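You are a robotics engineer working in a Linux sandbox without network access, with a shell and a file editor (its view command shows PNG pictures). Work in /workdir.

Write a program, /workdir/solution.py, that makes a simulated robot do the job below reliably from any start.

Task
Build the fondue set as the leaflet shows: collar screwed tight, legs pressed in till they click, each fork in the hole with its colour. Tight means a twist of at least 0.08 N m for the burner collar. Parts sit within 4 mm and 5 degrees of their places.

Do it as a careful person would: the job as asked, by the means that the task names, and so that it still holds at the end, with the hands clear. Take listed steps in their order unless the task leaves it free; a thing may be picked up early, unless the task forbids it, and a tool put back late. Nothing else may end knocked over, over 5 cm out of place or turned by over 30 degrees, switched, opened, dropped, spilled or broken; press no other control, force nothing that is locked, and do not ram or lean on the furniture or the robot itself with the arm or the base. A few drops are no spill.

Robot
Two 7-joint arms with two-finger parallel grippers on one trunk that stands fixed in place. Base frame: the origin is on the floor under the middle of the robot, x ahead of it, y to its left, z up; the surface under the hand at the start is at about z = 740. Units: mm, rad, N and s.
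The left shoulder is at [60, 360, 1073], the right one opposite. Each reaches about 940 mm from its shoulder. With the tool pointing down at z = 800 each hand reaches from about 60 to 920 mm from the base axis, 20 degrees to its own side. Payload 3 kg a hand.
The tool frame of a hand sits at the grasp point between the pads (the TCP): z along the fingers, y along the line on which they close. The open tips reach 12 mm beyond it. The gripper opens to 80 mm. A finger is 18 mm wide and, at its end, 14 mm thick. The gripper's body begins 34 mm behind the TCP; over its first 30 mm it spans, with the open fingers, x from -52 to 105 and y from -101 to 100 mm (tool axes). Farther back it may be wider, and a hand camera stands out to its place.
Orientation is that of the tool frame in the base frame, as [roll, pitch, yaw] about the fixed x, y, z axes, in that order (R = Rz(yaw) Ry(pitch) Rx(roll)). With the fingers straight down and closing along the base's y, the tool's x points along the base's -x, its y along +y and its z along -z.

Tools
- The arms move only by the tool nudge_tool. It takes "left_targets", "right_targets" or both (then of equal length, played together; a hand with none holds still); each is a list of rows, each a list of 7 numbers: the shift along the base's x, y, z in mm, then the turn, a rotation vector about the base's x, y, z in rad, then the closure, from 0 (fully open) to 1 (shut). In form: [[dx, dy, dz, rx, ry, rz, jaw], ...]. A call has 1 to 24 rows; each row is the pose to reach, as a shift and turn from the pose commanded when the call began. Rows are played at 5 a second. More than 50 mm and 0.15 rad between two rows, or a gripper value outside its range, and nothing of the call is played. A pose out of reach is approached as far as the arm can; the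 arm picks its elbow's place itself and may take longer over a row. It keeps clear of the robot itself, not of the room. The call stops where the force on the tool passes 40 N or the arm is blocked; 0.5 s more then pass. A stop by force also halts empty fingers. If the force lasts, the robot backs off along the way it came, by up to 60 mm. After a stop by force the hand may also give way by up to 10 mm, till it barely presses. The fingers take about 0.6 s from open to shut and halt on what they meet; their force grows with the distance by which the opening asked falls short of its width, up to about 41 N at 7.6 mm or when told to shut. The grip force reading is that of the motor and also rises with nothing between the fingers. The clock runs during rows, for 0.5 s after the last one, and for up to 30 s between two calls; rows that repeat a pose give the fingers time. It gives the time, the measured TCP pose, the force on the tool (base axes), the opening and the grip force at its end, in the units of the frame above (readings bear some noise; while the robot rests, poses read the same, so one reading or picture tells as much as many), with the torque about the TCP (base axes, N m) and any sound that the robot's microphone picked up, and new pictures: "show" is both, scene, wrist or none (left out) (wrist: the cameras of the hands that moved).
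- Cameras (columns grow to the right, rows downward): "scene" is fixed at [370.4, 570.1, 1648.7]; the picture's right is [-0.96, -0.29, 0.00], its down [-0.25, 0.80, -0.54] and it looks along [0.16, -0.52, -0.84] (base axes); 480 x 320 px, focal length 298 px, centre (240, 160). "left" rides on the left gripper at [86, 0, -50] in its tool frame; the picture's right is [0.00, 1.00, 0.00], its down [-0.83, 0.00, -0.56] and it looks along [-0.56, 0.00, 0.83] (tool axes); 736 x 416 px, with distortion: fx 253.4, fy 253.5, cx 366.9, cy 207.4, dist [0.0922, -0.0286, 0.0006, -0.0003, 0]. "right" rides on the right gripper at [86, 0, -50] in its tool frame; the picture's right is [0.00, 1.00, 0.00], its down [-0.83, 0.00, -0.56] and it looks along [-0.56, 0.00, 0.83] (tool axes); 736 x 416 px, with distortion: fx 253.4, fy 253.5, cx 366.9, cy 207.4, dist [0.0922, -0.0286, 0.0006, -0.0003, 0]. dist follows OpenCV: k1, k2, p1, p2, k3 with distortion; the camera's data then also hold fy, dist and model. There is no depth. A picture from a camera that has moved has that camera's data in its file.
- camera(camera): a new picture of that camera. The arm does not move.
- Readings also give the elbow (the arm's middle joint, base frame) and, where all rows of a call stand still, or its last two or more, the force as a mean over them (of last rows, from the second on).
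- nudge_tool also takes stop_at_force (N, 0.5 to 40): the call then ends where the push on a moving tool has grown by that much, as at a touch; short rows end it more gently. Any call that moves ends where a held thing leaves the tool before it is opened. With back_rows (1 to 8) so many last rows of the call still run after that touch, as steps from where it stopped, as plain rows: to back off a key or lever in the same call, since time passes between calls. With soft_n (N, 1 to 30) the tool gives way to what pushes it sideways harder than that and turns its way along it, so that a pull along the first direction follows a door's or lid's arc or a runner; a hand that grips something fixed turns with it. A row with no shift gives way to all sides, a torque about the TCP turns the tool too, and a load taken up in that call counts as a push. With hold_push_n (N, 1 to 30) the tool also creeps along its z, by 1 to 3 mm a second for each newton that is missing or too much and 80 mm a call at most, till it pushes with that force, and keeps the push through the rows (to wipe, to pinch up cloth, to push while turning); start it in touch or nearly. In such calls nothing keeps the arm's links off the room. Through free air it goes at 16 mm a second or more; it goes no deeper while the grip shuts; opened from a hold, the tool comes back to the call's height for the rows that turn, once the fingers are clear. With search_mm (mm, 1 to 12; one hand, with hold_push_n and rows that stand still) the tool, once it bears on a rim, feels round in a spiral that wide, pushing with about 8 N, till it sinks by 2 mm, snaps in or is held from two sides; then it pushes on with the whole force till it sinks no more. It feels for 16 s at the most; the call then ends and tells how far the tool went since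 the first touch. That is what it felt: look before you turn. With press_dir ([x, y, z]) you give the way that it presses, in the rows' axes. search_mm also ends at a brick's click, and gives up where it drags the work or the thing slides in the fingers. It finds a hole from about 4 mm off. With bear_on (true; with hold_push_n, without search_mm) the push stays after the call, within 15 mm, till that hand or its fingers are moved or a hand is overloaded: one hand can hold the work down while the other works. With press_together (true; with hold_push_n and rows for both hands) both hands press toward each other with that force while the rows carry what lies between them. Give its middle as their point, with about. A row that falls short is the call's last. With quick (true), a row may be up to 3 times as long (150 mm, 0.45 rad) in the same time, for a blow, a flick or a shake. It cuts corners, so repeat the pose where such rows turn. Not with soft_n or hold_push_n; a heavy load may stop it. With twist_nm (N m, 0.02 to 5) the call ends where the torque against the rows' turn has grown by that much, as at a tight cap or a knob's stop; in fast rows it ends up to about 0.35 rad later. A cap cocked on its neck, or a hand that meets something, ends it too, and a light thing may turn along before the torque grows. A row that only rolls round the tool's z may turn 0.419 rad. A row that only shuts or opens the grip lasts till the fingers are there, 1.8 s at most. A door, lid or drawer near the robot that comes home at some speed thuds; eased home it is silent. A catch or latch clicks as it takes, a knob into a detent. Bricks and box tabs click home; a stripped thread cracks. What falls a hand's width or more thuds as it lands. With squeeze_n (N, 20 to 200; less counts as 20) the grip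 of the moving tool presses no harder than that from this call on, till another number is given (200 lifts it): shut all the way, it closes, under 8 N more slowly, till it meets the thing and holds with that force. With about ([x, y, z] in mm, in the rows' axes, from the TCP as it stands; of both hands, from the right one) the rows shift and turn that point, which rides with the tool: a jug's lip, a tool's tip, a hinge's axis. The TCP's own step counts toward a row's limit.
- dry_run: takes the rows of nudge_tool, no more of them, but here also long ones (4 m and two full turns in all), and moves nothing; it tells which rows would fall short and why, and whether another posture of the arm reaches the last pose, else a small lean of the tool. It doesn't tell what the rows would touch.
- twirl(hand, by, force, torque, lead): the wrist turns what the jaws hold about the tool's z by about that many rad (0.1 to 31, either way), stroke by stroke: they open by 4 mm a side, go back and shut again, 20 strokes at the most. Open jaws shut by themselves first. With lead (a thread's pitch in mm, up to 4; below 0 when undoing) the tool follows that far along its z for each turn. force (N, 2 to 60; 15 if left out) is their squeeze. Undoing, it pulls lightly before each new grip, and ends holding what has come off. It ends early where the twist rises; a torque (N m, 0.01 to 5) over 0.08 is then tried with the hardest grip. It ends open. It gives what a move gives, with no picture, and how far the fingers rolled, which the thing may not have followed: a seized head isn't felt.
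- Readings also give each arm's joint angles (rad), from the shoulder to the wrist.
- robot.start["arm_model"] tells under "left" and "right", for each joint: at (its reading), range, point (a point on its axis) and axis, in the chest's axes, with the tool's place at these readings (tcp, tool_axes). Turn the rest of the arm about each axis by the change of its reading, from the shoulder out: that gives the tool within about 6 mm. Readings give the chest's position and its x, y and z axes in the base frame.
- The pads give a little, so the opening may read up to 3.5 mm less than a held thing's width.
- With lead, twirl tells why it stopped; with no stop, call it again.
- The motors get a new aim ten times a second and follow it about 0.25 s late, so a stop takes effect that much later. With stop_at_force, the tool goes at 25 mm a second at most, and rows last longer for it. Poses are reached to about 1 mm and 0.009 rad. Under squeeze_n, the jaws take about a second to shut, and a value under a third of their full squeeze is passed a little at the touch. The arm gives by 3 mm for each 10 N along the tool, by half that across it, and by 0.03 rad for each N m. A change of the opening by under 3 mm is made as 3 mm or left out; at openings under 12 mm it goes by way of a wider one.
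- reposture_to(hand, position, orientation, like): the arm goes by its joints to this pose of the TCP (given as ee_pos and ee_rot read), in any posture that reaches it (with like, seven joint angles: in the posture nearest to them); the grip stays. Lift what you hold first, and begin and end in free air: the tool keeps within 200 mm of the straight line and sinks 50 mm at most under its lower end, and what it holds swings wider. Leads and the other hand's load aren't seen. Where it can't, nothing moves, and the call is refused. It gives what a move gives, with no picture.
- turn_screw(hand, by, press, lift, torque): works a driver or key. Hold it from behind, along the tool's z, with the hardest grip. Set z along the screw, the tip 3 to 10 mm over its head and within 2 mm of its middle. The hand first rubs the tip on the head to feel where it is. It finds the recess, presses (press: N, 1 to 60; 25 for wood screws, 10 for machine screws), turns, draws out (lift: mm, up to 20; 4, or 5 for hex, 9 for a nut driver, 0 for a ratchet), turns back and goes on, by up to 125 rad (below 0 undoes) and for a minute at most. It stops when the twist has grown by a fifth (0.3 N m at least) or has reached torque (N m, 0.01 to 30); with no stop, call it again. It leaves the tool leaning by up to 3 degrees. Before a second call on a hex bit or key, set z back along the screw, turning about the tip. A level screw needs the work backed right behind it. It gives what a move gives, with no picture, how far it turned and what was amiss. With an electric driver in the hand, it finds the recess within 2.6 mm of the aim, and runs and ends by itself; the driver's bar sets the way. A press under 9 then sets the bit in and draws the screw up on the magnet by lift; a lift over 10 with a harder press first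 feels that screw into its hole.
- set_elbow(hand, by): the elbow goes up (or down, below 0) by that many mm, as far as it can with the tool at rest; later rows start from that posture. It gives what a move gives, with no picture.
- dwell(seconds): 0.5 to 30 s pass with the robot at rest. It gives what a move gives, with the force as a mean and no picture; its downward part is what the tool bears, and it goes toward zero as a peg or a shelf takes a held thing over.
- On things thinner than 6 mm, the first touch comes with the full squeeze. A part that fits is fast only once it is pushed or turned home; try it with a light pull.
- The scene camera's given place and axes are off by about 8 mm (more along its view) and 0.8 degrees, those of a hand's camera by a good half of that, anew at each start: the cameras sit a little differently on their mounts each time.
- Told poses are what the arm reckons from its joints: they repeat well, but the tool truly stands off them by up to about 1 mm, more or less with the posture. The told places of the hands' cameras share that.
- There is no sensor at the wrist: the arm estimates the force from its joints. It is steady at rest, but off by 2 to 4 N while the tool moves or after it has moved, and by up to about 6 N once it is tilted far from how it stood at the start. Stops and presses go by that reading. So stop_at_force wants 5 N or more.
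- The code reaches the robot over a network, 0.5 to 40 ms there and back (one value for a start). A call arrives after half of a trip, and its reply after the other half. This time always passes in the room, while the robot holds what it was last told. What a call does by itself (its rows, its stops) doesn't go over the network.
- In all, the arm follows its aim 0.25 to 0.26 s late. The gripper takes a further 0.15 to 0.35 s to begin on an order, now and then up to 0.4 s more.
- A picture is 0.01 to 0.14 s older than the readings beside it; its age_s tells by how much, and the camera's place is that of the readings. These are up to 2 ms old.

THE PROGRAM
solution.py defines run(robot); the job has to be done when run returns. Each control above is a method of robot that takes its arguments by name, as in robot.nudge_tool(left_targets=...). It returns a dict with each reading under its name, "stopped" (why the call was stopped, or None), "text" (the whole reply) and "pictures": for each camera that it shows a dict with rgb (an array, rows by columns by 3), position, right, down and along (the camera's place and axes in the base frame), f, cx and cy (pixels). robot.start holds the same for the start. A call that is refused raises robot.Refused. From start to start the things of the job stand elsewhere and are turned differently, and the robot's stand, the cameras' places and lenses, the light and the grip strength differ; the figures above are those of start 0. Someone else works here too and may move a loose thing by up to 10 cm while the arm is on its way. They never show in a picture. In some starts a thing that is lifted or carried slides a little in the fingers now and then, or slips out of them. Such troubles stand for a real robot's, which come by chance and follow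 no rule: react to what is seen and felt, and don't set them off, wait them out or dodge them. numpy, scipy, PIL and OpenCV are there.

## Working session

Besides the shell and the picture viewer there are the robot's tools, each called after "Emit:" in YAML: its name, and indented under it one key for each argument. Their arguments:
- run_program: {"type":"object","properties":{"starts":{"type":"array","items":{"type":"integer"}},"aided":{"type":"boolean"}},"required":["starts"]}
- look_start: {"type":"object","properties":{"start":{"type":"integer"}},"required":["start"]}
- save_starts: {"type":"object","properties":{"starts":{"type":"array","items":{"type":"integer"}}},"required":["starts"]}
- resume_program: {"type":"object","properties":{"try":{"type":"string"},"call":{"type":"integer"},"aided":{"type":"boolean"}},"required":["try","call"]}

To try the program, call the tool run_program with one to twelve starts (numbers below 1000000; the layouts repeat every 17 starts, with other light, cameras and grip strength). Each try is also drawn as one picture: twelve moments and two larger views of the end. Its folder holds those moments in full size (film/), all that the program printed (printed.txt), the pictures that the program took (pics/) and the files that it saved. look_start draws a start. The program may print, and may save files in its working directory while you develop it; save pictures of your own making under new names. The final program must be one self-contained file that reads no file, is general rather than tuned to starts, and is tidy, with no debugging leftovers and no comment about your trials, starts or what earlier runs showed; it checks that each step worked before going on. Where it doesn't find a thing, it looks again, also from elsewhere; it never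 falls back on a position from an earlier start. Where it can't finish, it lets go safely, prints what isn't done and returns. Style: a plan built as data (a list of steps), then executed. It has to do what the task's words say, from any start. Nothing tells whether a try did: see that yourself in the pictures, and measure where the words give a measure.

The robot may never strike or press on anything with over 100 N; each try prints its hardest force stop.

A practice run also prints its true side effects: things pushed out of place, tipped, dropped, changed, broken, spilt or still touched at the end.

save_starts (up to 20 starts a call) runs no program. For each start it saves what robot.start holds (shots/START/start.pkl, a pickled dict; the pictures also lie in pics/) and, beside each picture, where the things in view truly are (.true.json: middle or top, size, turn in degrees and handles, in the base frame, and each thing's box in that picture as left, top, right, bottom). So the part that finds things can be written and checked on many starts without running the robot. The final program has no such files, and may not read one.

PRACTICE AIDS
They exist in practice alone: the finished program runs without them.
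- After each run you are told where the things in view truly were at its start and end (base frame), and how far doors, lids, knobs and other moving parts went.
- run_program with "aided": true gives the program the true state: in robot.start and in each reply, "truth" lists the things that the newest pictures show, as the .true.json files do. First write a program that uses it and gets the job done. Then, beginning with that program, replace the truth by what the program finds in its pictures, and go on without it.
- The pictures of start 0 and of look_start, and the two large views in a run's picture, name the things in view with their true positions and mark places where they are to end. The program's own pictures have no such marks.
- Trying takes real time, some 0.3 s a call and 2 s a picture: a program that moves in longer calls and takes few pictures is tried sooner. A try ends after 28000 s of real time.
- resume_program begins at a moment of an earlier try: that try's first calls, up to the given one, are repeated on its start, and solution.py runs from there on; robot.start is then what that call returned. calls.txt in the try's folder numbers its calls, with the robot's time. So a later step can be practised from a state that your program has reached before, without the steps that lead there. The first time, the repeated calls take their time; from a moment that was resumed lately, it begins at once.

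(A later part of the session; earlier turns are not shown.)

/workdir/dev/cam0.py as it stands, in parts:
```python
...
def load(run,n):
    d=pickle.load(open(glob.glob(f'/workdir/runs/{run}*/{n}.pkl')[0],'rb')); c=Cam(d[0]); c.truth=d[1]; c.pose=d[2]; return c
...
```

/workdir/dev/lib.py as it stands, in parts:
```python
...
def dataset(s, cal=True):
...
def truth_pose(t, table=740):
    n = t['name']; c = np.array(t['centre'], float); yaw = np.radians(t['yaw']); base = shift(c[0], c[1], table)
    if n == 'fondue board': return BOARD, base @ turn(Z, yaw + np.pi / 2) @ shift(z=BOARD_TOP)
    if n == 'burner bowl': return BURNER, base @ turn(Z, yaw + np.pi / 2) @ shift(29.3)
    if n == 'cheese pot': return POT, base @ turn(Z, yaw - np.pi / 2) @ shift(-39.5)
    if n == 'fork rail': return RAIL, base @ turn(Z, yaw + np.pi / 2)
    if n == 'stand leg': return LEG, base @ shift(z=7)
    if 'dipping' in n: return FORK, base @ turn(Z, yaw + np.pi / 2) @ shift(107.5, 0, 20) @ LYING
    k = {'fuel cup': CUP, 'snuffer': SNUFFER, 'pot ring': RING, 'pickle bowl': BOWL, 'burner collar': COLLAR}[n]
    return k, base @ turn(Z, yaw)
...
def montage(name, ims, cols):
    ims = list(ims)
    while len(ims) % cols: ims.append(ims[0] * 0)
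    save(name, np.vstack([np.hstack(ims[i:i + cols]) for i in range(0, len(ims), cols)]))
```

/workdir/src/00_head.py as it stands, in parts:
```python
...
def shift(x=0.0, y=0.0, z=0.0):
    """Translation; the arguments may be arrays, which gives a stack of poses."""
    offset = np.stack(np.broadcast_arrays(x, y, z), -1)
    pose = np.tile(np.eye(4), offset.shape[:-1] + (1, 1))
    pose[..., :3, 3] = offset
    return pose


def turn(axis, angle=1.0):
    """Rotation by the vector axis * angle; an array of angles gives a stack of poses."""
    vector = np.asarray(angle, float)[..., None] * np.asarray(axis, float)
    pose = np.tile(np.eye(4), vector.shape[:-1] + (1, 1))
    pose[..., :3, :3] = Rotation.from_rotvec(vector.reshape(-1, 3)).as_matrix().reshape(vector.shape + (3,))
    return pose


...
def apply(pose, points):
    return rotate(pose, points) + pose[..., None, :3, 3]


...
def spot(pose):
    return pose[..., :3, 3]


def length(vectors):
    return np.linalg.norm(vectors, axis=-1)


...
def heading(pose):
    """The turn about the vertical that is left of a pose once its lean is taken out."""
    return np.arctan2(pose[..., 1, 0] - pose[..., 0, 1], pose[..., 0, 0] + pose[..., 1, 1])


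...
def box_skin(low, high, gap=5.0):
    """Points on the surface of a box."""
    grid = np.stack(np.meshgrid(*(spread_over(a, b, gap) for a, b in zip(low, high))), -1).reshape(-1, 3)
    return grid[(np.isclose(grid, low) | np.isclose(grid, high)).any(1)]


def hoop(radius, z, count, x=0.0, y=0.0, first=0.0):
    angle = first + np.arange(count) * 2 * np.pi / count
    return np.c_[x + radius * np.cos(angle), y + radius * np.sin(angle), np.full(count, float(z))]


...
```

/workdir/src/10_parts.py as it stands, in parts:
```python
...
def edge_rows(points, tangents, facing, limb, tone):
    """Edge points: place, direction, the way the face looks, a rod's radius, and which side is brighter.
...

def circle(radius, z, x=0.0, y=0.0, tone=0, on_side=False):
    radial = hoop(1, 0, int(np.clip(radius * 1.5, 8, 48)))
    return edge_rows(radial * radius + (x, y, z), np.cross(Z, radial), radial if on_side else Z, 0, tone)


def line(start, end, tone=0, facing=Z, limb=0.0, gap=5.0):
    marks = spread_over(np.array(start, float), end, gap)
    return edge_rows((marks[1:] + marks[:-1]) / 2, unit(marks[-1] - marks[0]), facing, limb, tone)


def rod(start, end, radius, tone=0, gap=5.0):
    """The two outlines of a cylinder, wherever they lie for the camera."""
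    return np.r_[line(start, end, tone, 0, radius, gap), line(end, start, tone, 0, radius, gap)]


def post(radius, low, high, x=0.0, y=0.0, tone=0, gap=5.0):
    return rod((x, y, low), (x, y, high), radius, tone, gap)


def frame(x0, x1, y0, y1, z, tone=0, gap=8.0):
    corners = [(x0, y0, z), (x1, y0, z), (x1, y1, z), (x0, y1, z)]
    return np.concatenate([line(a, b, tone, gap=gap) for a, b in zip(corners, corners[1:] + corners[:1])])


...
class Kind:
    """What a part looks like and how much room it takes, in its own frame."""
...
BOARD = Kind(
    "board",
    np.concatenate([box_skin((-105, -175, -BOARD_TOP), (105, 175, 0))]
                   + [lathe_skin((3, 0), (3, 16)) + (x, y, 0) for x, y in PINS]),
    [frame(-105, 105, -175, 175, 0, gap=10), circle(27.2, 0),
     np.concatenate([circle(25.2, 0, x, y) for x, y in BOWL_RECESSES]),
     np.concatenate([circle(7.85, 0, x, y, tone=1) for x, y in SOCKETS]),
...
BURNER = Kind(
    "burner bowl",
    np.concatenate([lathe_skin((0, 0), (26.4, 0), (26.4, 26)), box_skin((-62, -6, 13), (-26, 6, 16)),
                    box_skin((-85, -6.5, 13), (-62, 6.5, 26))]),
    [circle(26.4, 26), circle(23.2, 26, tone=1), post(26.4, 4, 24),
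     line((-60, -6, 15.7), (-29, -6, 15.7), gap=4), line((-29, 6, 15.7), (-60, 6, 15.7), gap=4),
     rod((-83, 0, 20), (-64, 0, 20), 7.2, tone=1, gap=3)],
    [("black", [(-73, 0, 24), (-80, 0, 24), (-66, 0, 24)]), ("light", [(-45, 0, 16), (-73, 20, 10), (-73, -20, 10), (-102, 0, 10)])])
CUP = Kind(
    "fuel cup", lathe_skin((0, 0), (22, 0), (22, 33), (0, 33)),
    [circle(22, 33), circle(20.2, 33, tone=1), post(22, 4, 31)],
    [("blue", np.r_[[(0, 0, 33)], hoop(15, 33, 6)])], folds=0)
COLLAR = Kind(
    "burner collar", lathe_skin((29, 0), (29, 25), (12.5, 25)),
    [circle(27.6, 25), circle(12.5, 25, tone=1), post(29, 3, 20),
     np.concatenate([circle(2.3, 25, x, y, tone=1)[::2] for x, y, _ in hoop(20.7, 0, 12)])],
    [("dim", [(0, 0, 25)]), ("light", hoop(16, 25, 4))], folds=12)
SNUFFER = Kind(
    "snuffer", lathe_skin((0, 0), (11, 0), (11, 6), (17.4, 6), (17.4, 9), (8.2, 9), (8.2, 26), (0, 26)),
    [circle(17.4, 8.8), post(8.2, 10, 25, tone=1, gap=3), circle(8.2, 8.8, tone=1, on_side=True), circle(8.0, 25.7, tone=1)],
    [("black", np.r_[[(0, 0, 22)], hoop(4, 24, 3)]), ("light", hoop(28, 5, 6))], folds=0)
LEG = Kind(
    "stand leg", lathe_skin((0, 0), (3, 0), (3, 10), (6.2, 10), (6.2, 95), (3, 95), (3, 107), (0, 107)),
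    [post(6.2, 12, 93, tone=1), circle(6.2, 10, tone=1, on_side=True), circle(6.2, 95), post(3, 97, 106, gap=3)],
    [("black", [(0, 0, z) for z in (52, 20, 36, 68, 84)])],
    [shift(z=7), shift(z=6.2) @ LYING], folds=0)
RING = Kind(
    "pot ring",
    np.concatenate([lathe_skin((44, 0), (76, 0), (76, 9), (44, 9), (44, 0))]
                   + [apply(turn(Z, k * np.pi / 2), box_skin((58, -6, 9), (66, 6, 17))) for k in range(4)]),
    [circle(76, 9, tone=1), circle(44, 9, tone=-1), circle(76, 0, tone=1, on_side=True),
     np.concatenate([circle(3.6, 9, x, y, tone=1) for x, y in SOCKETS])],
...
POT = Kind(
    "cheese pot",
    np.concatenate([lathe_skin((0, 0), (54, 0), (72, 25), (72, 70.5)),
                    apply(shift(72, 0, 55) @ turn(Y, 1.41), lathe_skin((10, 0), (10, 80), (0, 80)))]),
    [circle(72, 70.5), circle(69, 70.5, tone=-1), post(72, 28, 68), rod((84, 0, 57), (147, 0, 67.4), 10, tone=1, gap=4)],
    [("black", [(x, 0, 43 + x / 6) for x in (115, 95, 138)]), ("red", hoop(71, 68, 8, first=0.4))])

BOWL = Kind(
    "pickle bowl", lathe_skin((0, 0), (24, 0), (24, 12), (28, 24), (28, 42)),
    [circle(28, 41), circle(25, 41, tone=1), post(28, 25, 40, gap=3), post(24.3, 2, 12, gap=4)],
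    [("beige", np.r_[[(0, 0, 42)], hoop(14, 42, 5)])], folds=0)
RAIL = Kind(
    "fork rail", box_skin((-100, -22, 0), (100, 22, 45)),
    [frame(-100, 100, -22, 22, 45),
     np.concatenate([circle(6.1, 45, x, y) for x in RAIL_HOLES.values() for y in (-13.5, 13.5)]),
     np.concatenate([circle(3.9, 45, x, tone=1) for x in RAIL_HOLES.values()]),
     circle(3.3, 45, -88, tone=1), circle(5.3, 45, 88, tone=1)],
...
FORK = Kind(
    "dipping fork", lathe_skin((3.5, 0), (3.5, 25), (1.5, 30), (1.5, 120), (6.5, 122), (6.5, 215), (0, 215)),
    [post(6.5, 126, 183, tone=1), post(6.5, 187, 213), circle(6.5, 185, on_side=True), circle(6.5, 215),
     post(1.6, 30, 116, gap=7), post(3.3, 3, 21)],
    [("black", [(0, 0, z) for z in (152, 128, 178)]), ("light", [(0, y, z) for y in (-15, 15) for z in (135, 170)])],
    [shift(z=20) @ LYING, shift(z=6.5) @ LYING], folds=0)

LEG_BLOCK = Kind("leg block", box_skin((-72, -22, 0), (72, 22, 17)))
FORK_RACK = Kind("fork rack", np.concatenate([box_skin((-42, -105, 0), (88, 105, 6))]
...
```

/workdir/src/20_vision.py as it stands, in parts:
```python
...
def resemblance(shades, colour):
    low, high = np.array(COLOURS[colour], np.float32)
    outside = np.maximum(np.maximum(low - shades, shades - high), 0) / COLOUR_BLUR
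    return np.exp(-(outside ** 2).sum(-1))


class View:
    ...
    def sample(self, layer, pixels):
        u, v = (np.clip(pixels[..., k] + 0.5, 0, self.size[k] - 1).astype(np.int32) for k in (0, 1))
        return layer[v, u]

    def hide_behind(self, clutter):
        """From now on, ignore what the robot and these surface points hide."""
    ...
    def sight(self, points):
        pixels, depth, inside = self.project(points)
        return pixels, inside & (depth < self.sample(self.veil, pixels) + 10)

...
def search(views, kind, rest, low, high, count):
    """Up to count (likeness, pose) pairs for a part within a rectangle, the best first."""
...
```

```bash
cd /workdir/dev; sed -n 61,64p ../runs/004_start0/solution.py; time python3 t2.py legs,rail,forks
```

```text
    b.move('left',[650,200,1050],DOWN)
    for n,t,d in [('legs',[495,100,800],190),('boardL',[667,110,762],180),('rail',[745,340,780],150),('forks',[520,335,760],190)]:
        b.move('left',[*b.cmd['left'][0][:2],960])
        b.move('left',[t[0],t[1],960],DOWN)
burner bowl [-0.72 -0.05  0.1   0.   -0.   -0.  ] 0.69
   0 [-0.05 -0.18 -0.04]
   1 [ 0.01 -0.1   0.04]
   2 [-0.02 -0.27   nan]
   3 [ 0.26 -0.01 -0.19]
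   4 [-0.29  0.18 -0.38]
   5 [-0.82 -0.   -0.81]
fuel cup [ 0.03 -0.57 -0.    0.   -0.   -0.  ] 0.74
   0 [ 0.17 -0.5   0.08]
   1 [-0.02  0.12  0.03]
   2 [0.16 0.1   nan]
burner collar [ 0.06 -0.    0.03  0.   -0.    0.  ] 0.35
   0 [-0.19  0.96 -0.5 ]
   1 [-1.52 -0.09  0.1 ]
   2 [-0.13  0.04  0.87]
   3 [-0.74  0.1   0.1 ]
snuffer [-0.27 -0.44  0.01  0.    0.    0.  ] 0.62
   0 [-0.02 -0.07  0.03]
   1 [-0.05 -0.11 -0.67]
   2 [-0.67 -0.42 -0.24]
   3 [-0.89 -0.87  0.17]
stand leg [-0.28 -0.74  0.1   0.   -0.    0.  ] 0.7
   0 [-0.1  -0.03  0.11]
   1 [-0.44 -0.31  0.07]
   2 [ 0.16 -0.02  0.16]
   3 [-0.12 -0.23  0.13]
pickle bowl [-0.55  0.43  0.18 -0.    0.   -0.  ] 0.73
   0 [-0.18 -0.27 -0.16]
   1 [ 0.12 -0.28  0.08]
   2 [ 0.02 -0.04  0.03]
   3 [-0.16 -0.05  0.11]
cheese pot [-0.01 -0.08  0.13 -0.    0.   -0.01] 0.72
   0 [ 0.11 -0.08 -0.01]
   1 [-0.11 -0.08 -0.02]
   2 [-0.38 -1.39   nan]
   3 [0.73 0.29 0.59]
pot ring [ 0.24  0.86 -0.08  0.    0.    0.  ] 0.68
   0 [-0.34 -0.3  -0.12]
   1 [-1.36  1.22 -0.36]
   2 [ 0.07 -0.13   nan]
   3 [-0.06 -0.09 -0.03]
fork rail [ 0.57  0.65 -0.04  0.    0.   -0.  ] 0.74
   0 [-0.46 -0.8   0.05]
   1 [-0.17  0.27 -0.14]
   2 [-0.11 -0.1  -0.04]
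   3 [-0.13 -0.05 -0.09]
   4 [ 0.   -0.18  0.04]
dipping fork [ 0.25  0.3  -0.17 -0.   -0.   -0.  ] 0.56
   0 [-0.62 -0.93 -0.53]
   1 [-0.38 -0.11 -0.39]
   2 [-0.22 -0.41  0.03]
   3 [-0.27 -0.82   nan]
   4 [ 0.01  0.18 -0.06]
   5 [0.34 0.36 0.18]
real	0m8.316s
user	0m7.999s
sys	0m0.428s
```

View /workdir/tmp/a.png

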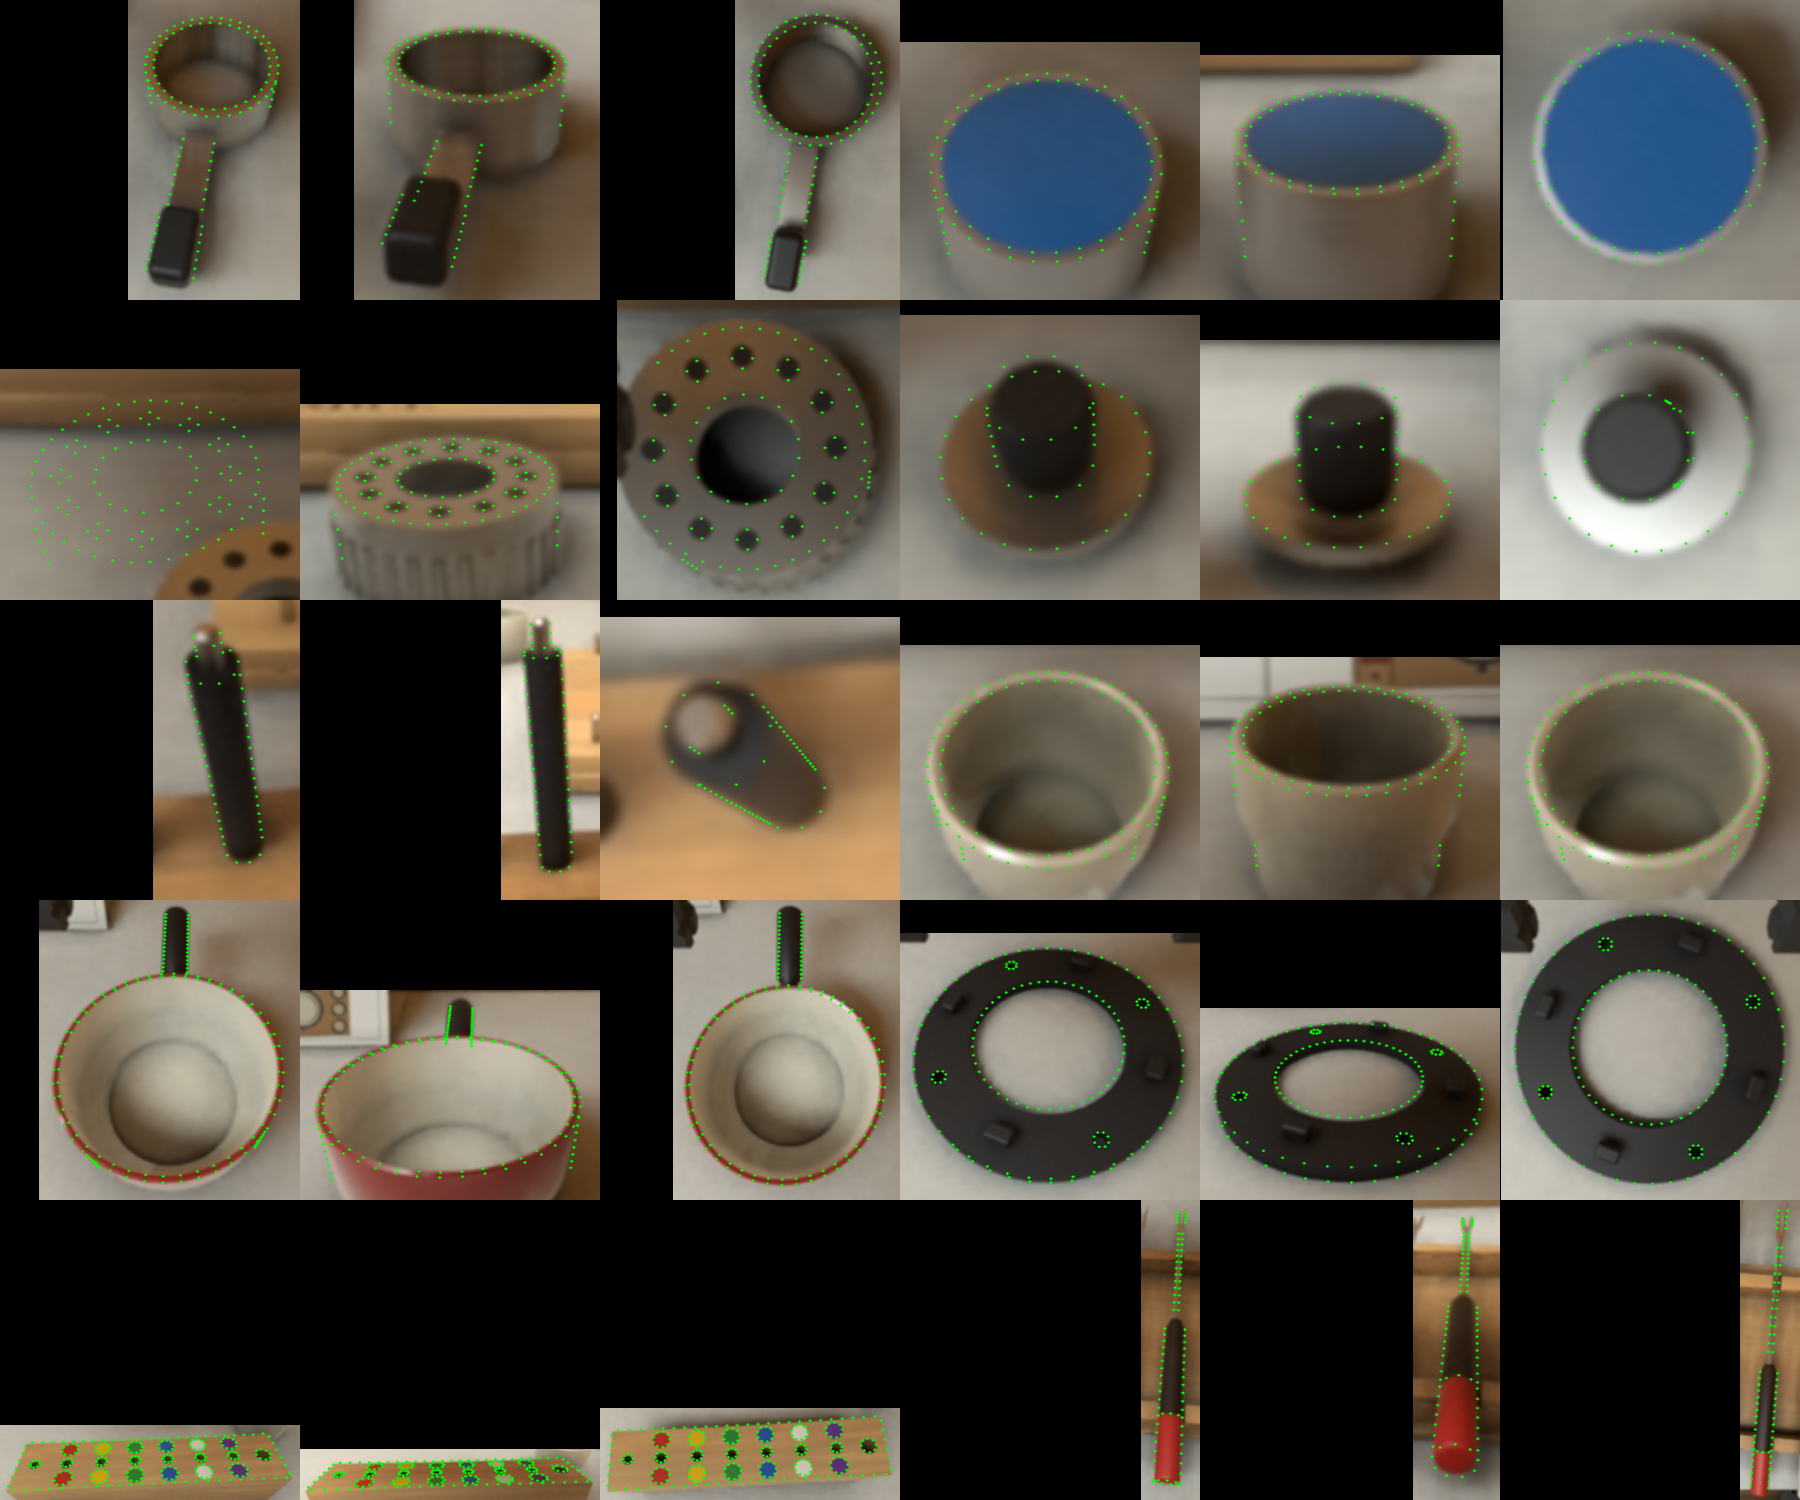

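```bash
cd /workdir; python3 - <<'E'
import re
p='src/10_parts.py'; s=open(p).read()
s=s.replace('''def circle(radius, z, x=0.0, y=0.0, tone=0, on_side=False):
    radial = hoop(1, 0, int(np.clip(radius * 1.5, 8, 48)))
    return edge_rows(radial * radius + (x, y, z), np.cross(Z, radial), radial if on_side else Z, 0, tone)
''','''def circle(radius, z, x=0.0, y=0.0, tone=0, half=0):
    """A level circle seen from above, or only its near (half=1) or far (half=-1) half."""
    radial = hoop(1, 0, int(np.clip(radius * 1.5, 8, 48)))
    return edge_rows(radial * radius + (x, y, z), np.cross(Z, radial), half * radial if half else Z, 0, tone)
''')
s=s.replace('circle(27.2, 0),','circle(27.2, 0, tone=1),').replace('circle(25.2, 0, x, y)','circle(25.2, 0, x, y, tone=1)')
s=s.replace('7.2, tone=1, gap=3','6.9, tone=1, gap=3')
s=s.replace('[circle(17.4, 8.8), post(8.2, 10, 25, tone=1, gap=3), circle(8.2, 8.8, tone=1, on_side=True), circle(8.0, 25.7, tone=1)]','[circle(17.4, 8.8), post(8.1, 10, 25, tone=1, gap=3), circle(7.8, 9.2, tone=1, half=1), circle(7.6, 25.4, tone=1, half=-1)]')
s=s.replace('circle(6.2, 10, tone=1, on_side=True), circle(6.2, 95), post(3, 97, 106, gap=3)','circle(6.0, 10, tone=1, half=1), circle(6.2, 95, tone=1, half=-1), post(3, 97, 106, gap=3)')
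s=s.replace('[circle(76, 9, tone=1), circle(44, 9, tone=-1), circle(76, 0, tone=1, on_side=True),','[circle(75.8, 9, tone=1, half=-1), circle(75.9, 0, tone=1, half=1), circle(44, 9, tone=-1, half=1), circle(44, 0, tone=-1, half=-1),')
s=s.replace('post(72, 28, 68), rod((84, 0, 57), (147, 0, 67.4), 10, tone=1, gap=4)','post(71.5, 45, 68), rod((84, 0, 57), (147, 0, 67.4), 10.4, tone=1, gap=4)')
s=s.replace('[post(6.5, 126, 183, tone=1), post(6.5, 187, 213), circle(6.5, 185, on_side=True), circle(6.5, 215),','[post(5.9, 126, 183, tone=1), post(6.15, 187, 213), circle(6.2, 185, half=1), circle(6.0, 214.7, half=-1),')
s=s.replace('circle(28, 41), circle(25, 41, tone=1)','circle(27.8, 41), circle(24.9, 41, tone=1)')
s=s.replace('circle(6.1, 45, x, y)','circle(6.0, 45, x, y)').replace('circle(3.9, 45, x, tone=1)','circle(3.8, 45, x, tone=1)')
s=s.replace('("red", hoop(71, 68, 8, first=0.4))','("light", hoop(40, 70, 5))')
open(p,'w').write(s)
E
cat >> src/20_vision.py <<'E'


def table_outline(views, height):
    """The low and high corner of the table's top, from where its colour shows."""
    xs, ys = np.arange(100.0, 1300, 5), np.arange(-1100.0, 1100, 5)
    grid = np.stack(np.meshgrid(xs, ys, height, indexing="ij"), -1)[:, :, 0]
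    votes = np.zeros(grid.shape[:2])
    for view in views:
        pixels, seen = view.sight(grid)
        pale = resemblance(view.sample(view.shades, pixels), "table")
        votes += seen * (pale - 0.4) / length(grid - spot(view.camera)) ** 3
    top = cv2.morphologyEx((votes > 0).astype(np.uint8), cv2.MORPH_OPEN, np.ones((7, 7), np.uint8))
    _, _, stats, _ = cv2.connectedComponentsWithStats(top)
    y, x, width, depth, _ = stats[1 + np.argmax(stats[1:, cv2.CC_STAT_AREA])]
    return np.array([xs[x], ys[y]]), np.array([xs[x + depth - 1], ys[y + width - 1]])
E
cat > dev/t3.py <<'E'
from lib import *
ims=[]
for s in range(17):
    V,T=dataset(s); W=[v for v in V if v.tag=='survey']
    lo,hi=table_outline(W,740); B=T[[t['name'] for t in T].index('fondue board')]
    print(s,lo,hi,np.array(B['centre'][:2]),B['yaw']+90,lo-B['centre'][:2],hi-B['centre'][:2],min(t['centre'][1] for t in T)-lo[1])
    xs, ys = np.arange(1300, 200, -4.), np.arange(900.0, -1000, -4)
    grid = np.stack(np.meshgrid(xs, ys, 740, indexing="ij"), -1)[:, :, 0]
    a=0;w=1e-30
    for v in W:
        u,seen=v.sight(grid); k=(seen/length(grid-spot(v.camera))**12)[...,None]*1e20; a=a+k*v.sample(v.image,u); w=w+k
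    im=(a/w).astype(np.uint8); cv2.rectangle(im,(int((900-lo[1])/4),int((1300-lo[0])/4)),(int((900-hi[1])/4),int((1300-hi[0])/4)),(0,255,0),1); ims.append(im)
montage('a',ims[:16],4)
E
cd dev; time python3 t3.py
```

```text
0 [ 420. -745.] [1295.  650.] [667. -30.] 1.0 [-247. -715.] [628. 680.] 287.0
1 [ 325. -695.] [1295.  700.] [560.   9.] 0.0 [-235. -704.] [735. 691.] 262.0
2 [ 420. -695.] [1295.  700.] [661.   8.] 0.0 [-241. -703.] [634. 692.] 229.0
3 [ 420. -900.] [1295.  500.] [ 663. -200.] 0.0 [-243. -700.] [632. 700.] 240.0
4 [ 420. -795.] [1295.  600.] [ 656. -109.] 0.0 [-236. -686.] [639. 709.] 272.0
5 [ 420. -700.] [1295.  700.] [651.   9.] -2.0 [-231. -709.] [644. 691.] 255.0
6 [ 420. -795.] [1295.  600.] [663. -64.] 3.0 [-243. -731.] [632. 664.] 298.0
7 [ 420. -695.] [1295.  700.] [667.   7.] -2.0 [-247. -702.] [628. 693.] 224.0
8 [ 415. -845.] [1295.  550.] [ 663. -150.] 0.0 [-248. -695.] [632. 700.] 218.0
9 [ 330. -700.] [1295.  700.] [544.  10.] 0.0 [-214. -710.] [751. 690.] 282.0
10 [ 325. -695.] [1295.  700.] [557.  45.] 2.0 [-232. -740.] [738. 655.] 284.0
11 [ 420. -800.] [1295.  600.] [660. -94.] 0.0 [-240. -706.] [635. 694.] 288.0
12 [ 370. -750.] [1295.  650.] [622. -16.] -1.0 [-252. -734.] [673. 666.] 265.0
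13 [ 420. -795.] [1295.  595.] [671. -86.] 3.0 [-251. -709.] [624. 681.] 255.0
14 [ 370. -745.] [1295.  650.] [632. -62.] -2.0 [-262. -683.] [663. 712.] 228.0
15 [ 420. -850.] [1295.  550.] [ 661. -134.] 1.0 [-241. -716.] [634. 684.] 267.0
16 [ 420. -795.] [1295.  600.] [ 641. -102.] 0.0 [-221. -693.] [654. 702.] 310.0
real	0m19.451s
user	0m19.200s
sys	0m0.456s
```

View /workdir/tmp/a.png

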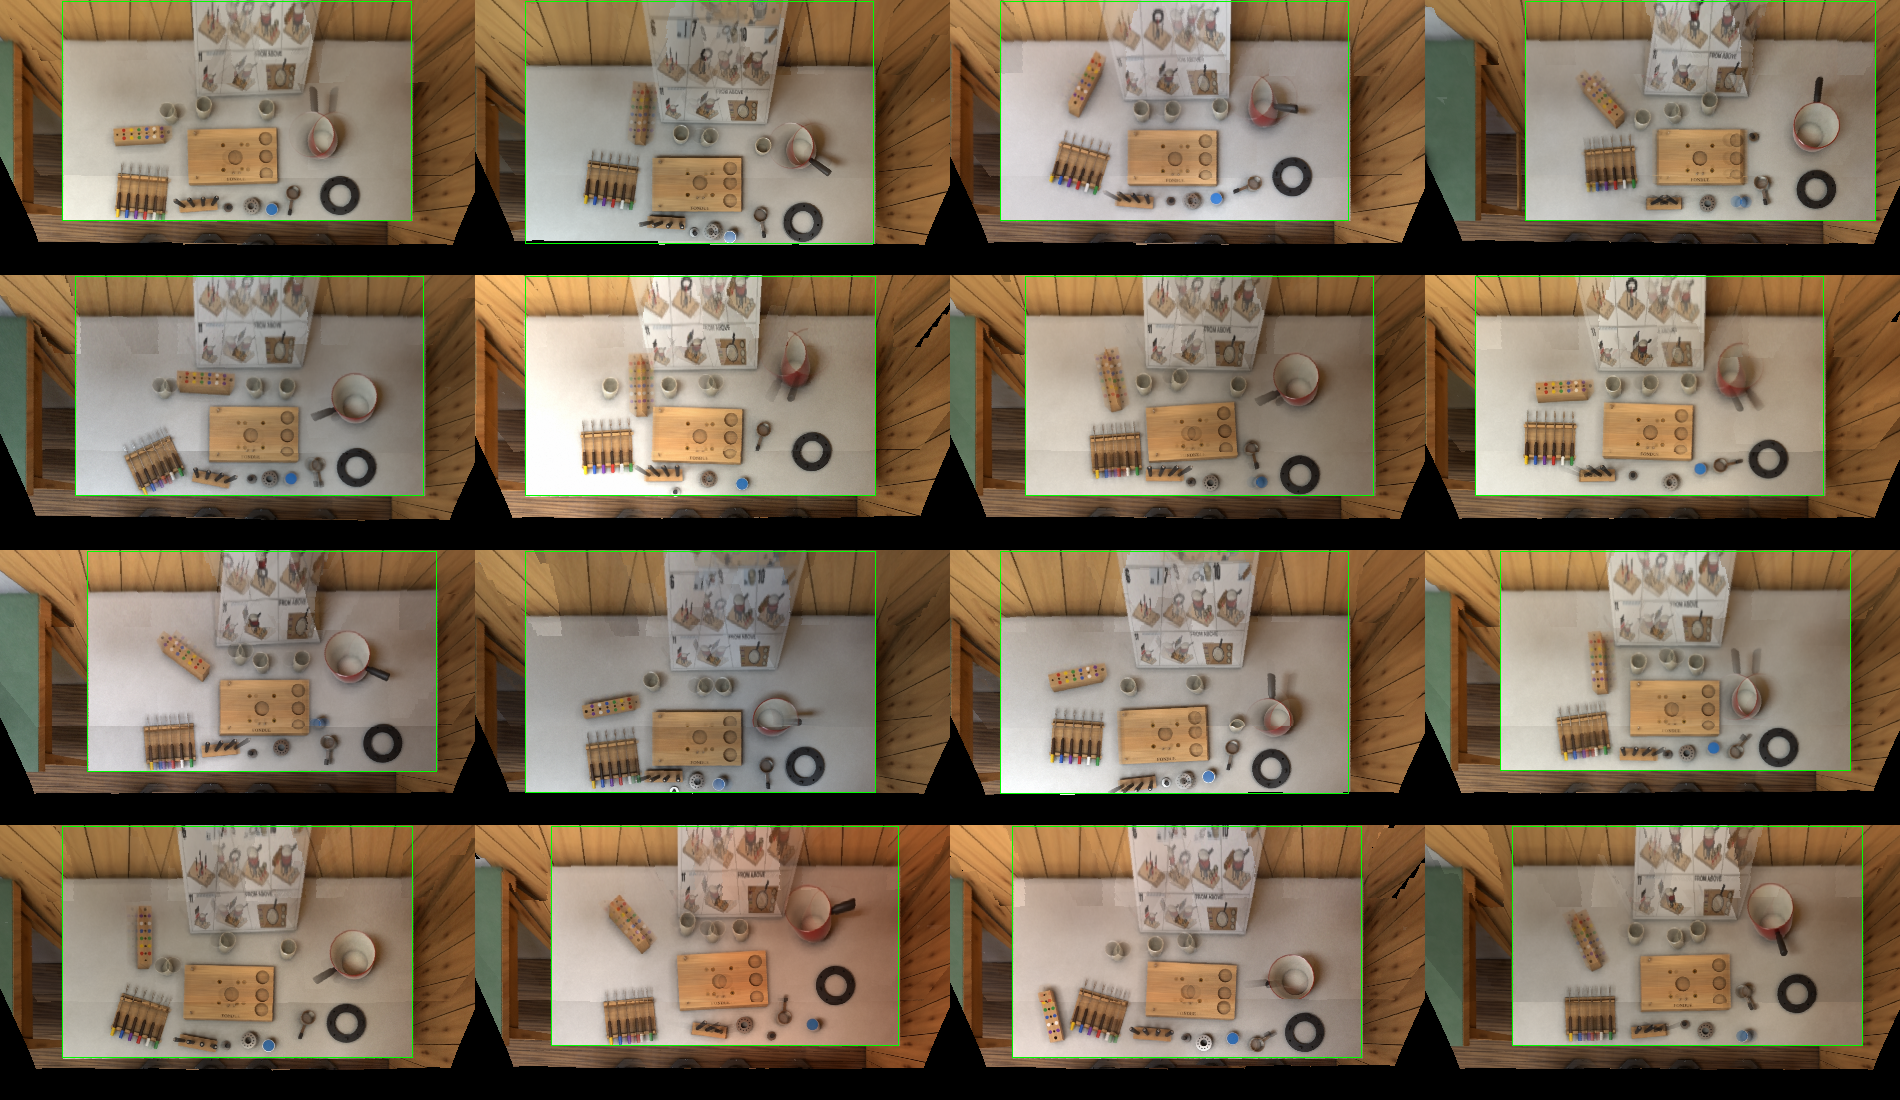

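```bash
cd /workdir/dev; cat > t4.py <<'E'
from lib import *
ims=[]
for s,fx,cy in ((0,420,-50),(9,320,0)):
    V,T=dataset(s); W=[v for v in V if v.tag=='leaf']+[[v for v in V if v.tag=='survey'][k] for k in (3,4)]
    F=shift(fx+503,cy-45,740)@turn(Y,np.radians(30))
    ys,zs=np.arange(260,-260,-1.),np.arange(330,-20,-1.)
    g=apply(F,np.stack(np.meshgrid(0,ys,zs,indexing='ij'),-1)[0].transpose(1,0,2))
    for v in W:
        u,seen=v.sight(g); im=(cv2.remap(v.image,u.astype(np.float32),None,cv2.INTER_CUBIC)*seen[...,None]).clip(0,255).astype(np.uint8)
        for k in range(10,520,50): cv2.line(im,(k,340),(k,350),(0,255,0))
        for k in range(30,350,50): cv2.line(im,(0,k),(10,k),(0,255,0))
        ims.append(im)
montage('a',ims,3)
E
python3 t4.py
```

```text
(no output)
```

View /workdir/tmp/a.png

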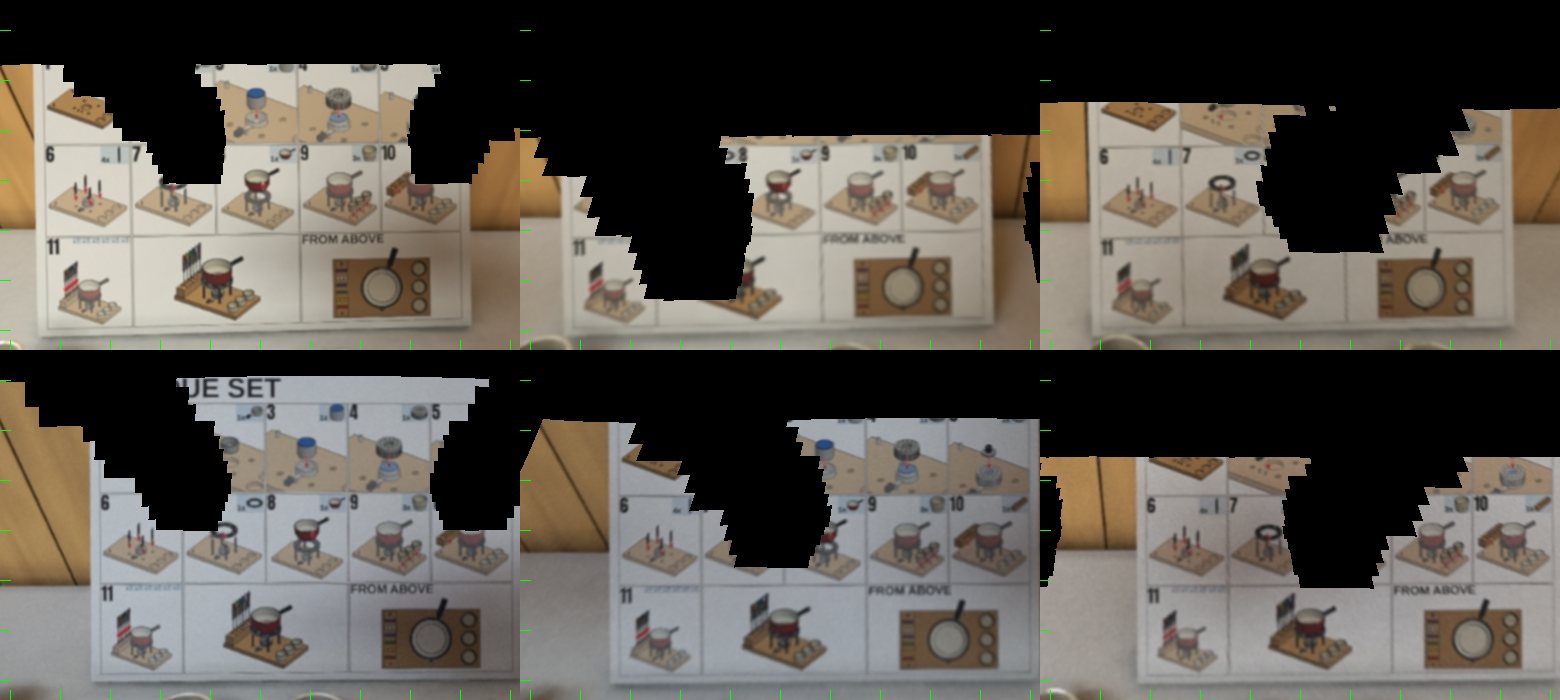

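```bash
cd /workdir; python3 - <<'E'
p='src/10_parts.py'; s=open(p).read()
s=s.replace('''LEG_BLOCK =''','''LEAFLET = Kind(
    "leaflet", box_skin((0, -216, -3), (306, 216, 0), gap=7),
    [frame(0, 306, -216, 216, 0, gap=14), frame(13, 72, -178, -80, 0, tone=1, gap=6)],
    [("wood", [(x, y, 0) for x in (20, 64) for y in (-105, -150)]), ("white", [(42, y, 0) for y in (-195, -62, 100)])],
    [turn(Y, -np.pi / 3)])

LEG_BLOCK =''')
open(p,'w').write(s)
p='src/20_vision.py'; s=open(p).read()
a=s.index("    _, _, stats, _ = cv2.conn")
s=s[:a]+'''    _, labels, stats, _ = cv2.connectedComponentsWithStats(top)
    top = labels == 1 + np.argmax(stats[1:, cv2.CC_STAT_AREA])
    columns = top[:, top.any(0)]
    front, back = np.percentile(columns.argmax(0), 25), np.percentile(len(xs) - 1 - columns[::-1].argmax(0), 40)
    return np.array([xs[int(front)], ys[top.any(0)][0]]), np.array([xs[int(back)], ys[top.any(0)][-1]])
'''
open(p,'w').write(s)
E
cat > dev/t5.py <<'E'
from lib import *
POS=pickle.load(open('pos.pkl','rb'))
for s in map(int,sys.argv[1:]):
    V,T=dataset(s); W=[v for v in V if v.tag=='survey']
    lo,hi=table_outline(W,740); out=f'{s} {lo} {hi}'; cloud=[np.zeros((0,3))]
    for k,n in ((BOARD,1),(LEAFLET,1),(POT,1),(RING,1),(RAIL,1),(LEG,4),(FORK,6),(CUP,1),(BURNER,1),(COLLAR,1),(BOWL,3),(SNUFFER,1)):
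        t=time.time()
        F=search(W,k,shift(z=740)@k.rests[0],lo,hi,n+1)
        tp=[q for m,q in POS[s] if m==k.name]
        err=[min([length(apply(q,[k.middle])[0]-apply(p,[k.middle])[0]) for q in tp]) if tp else -1 for _,p in F]
        out+=f'\n  {k.name[:8]:8} {time.time()-t:4.1f}s '+' '.join(('| ' if i==n else '')+f'{m:.2f}({e:.0f})' for i,((m,p),e) in enumerate(zip(F,err)))
        if k is LEAFLET and F: out+=f' {spot(F[0][1])[:2]-[lo[0],(lo[1]+hi[1])/2]} {heading(F[0][1]):.2f}'
        cloud+=[apply(p,k.skin) for m,p in F[:n]]
        for v in W: v.hide_behind(np.concatenate(cloud))
    print(out,flush=True)
E
cd dev; export OMP_NUM_THREADS=1 OPENBLAS_NUM_THREADS=1; (python3 t5.py 0 5 > ../tmp/o1 2>&1 & python3 t5.py 9 13 > ../tmp/o2 2>&1; wait); cat ../tmp/o1 ../tmp/o2
```

```text
0 [ 420. -745.] [1135.  650.]
  board    15.8s 0.76(0) | 0.45(0)
  leaflet   5.4s 0.69(-1) | 0.48(-1) [503.52 -44.47] 0.01
  cheese p 15.9s 0.80(0) | 0.27(155)
  pot ring  7.0s 0.75(0) | 0.22(238)
  fork rai  8.3s 0.68(0) | 0.18(13)
  stand le  2.4s 0.67(2) 0.65(73) 0.59(229) 0.58(627) | 0.55(36)
  dipping  15.5s 0.67(0) 0.56(0) 0.56(361) 0.55(0) 0.55(0) 0.55(0) | 0.54(374)
  fuel cup  1.1s 0.74(1) | 0.15(563)
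  burner b 15.5s 0.69(1) | 0.54(233)
  burner c  4.8s 0.46(1) | 0.32(167)
  pickle b  4.6s 0.75(1) 0.74(1) 0.73(0) | 0.38(335)
  snuffer   1.6s 0.67(1) | 0.37(540)
5 [ 420. -700.] [1135.  700.]
  board    19.7s 0.68(1) | 0.42(1)
  leaflet   5.7s 0.69(-1) | 0.53(-1) [504.31  -6.81] -0.01
  cheese p 15.0s 0.67(1) | 0.27(789)
  pot ring  7.0s 0.68(1) | 0.10(847)
  fork rai  6.0s 0.59(1) | 0.18(27)
  stand le  1.7s 0.66(-1) 0.64(-1) 0.60(-1) 0.56(-1) | 0.51(-1)
  dipping  11.1s 0.64(1) 0.57(1) 0.53(0) 0.53(311) 0.52(1) 0.51(337) | 0.51(347)
  fuel cup  0.6s 0.81(1) | 0.13(575)
  burner b  9.8s 0.60(1) | 0.46(100)
  burner c  2.9s 0.52(-1) | 0.31(-1)
  pickle b  3.3s 0.71(1) 0.71(2) 0.67(1) | 0.24(361)
  snuffer   1.4s 0.61(1) | 0.37(180)
9 [ 335. -700.] [1035.  700.]
  board    14.5s 0.70(0) | 0.44(0)
  leaflet   5.4s 0.71(-1) | 0.48(-1) [488.26 -85.66] -0.01
  cheese p 15.1s 0.72(1) | 0.38(597)
  pot ring  6.6s 0.77(0) | 0.11(238)
  fork rai  7.8s 0.68(0) | 0.20(27)
  stand le  2.5s 0.73(-1) 0.69(-1) 0.68(-1) 0.58(-1) | 0.54(-1)
  dipping  16.2s 0.71(974) 0.69(1002) 0.68(947) 0.67(953) 0.66(906) 0.66(976) | 0.66(920)
  fuel cup  0.9s 0.81(1) | 0.14(459)
  burner b 15.8s 0.64(0) | 0.38(46)
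  burner c  4.2s 0.66(-1) | 0.31(-1)
  pickle b  5.1s 0.76(1) 0.74(0) 0.72(0) | 0.39(338)
  snuffer   1.8s 0.70(0) | 0.38(92)
13 [ 420. -795.] [1135.  595.]
  board    20.0s 0.77(0) | 0.47(0)
  leaflet   5.5s 0.68(-1) | 0.47(-1) [515.26 -14.07] -0.03
  cheese p 14.3s 0.79(1) | 0.60(7)
  pot ring  6.7s 0.75(0) | 0.11(814)
  fork rai  5.8s 0.62(0) | 0.19(27)
  stand le  1.5s 0.69(-1) 0.66(-1) 0.58(-1) 0.54(-1) | 0.51(-1)
  dipping  11.7s 0.68(0) 0.64(1) 0.59(0) 0.59(0) 0.59(1) 0.58(0) | 0.49(261)
  fuel cup  0.6s 0.84(0) | 0.17(18)
  burner b 10.2s 0.68(0) | 0.51(191)
  burner c  2.9s 0.47(-1) | 0.32(-1)
  pickle b  3.2s 0.79(0) 0.77(1) 0.76(0) | 0.30(371)
  snuffer   1.2s 0.73(0) | 0.48(207)
```

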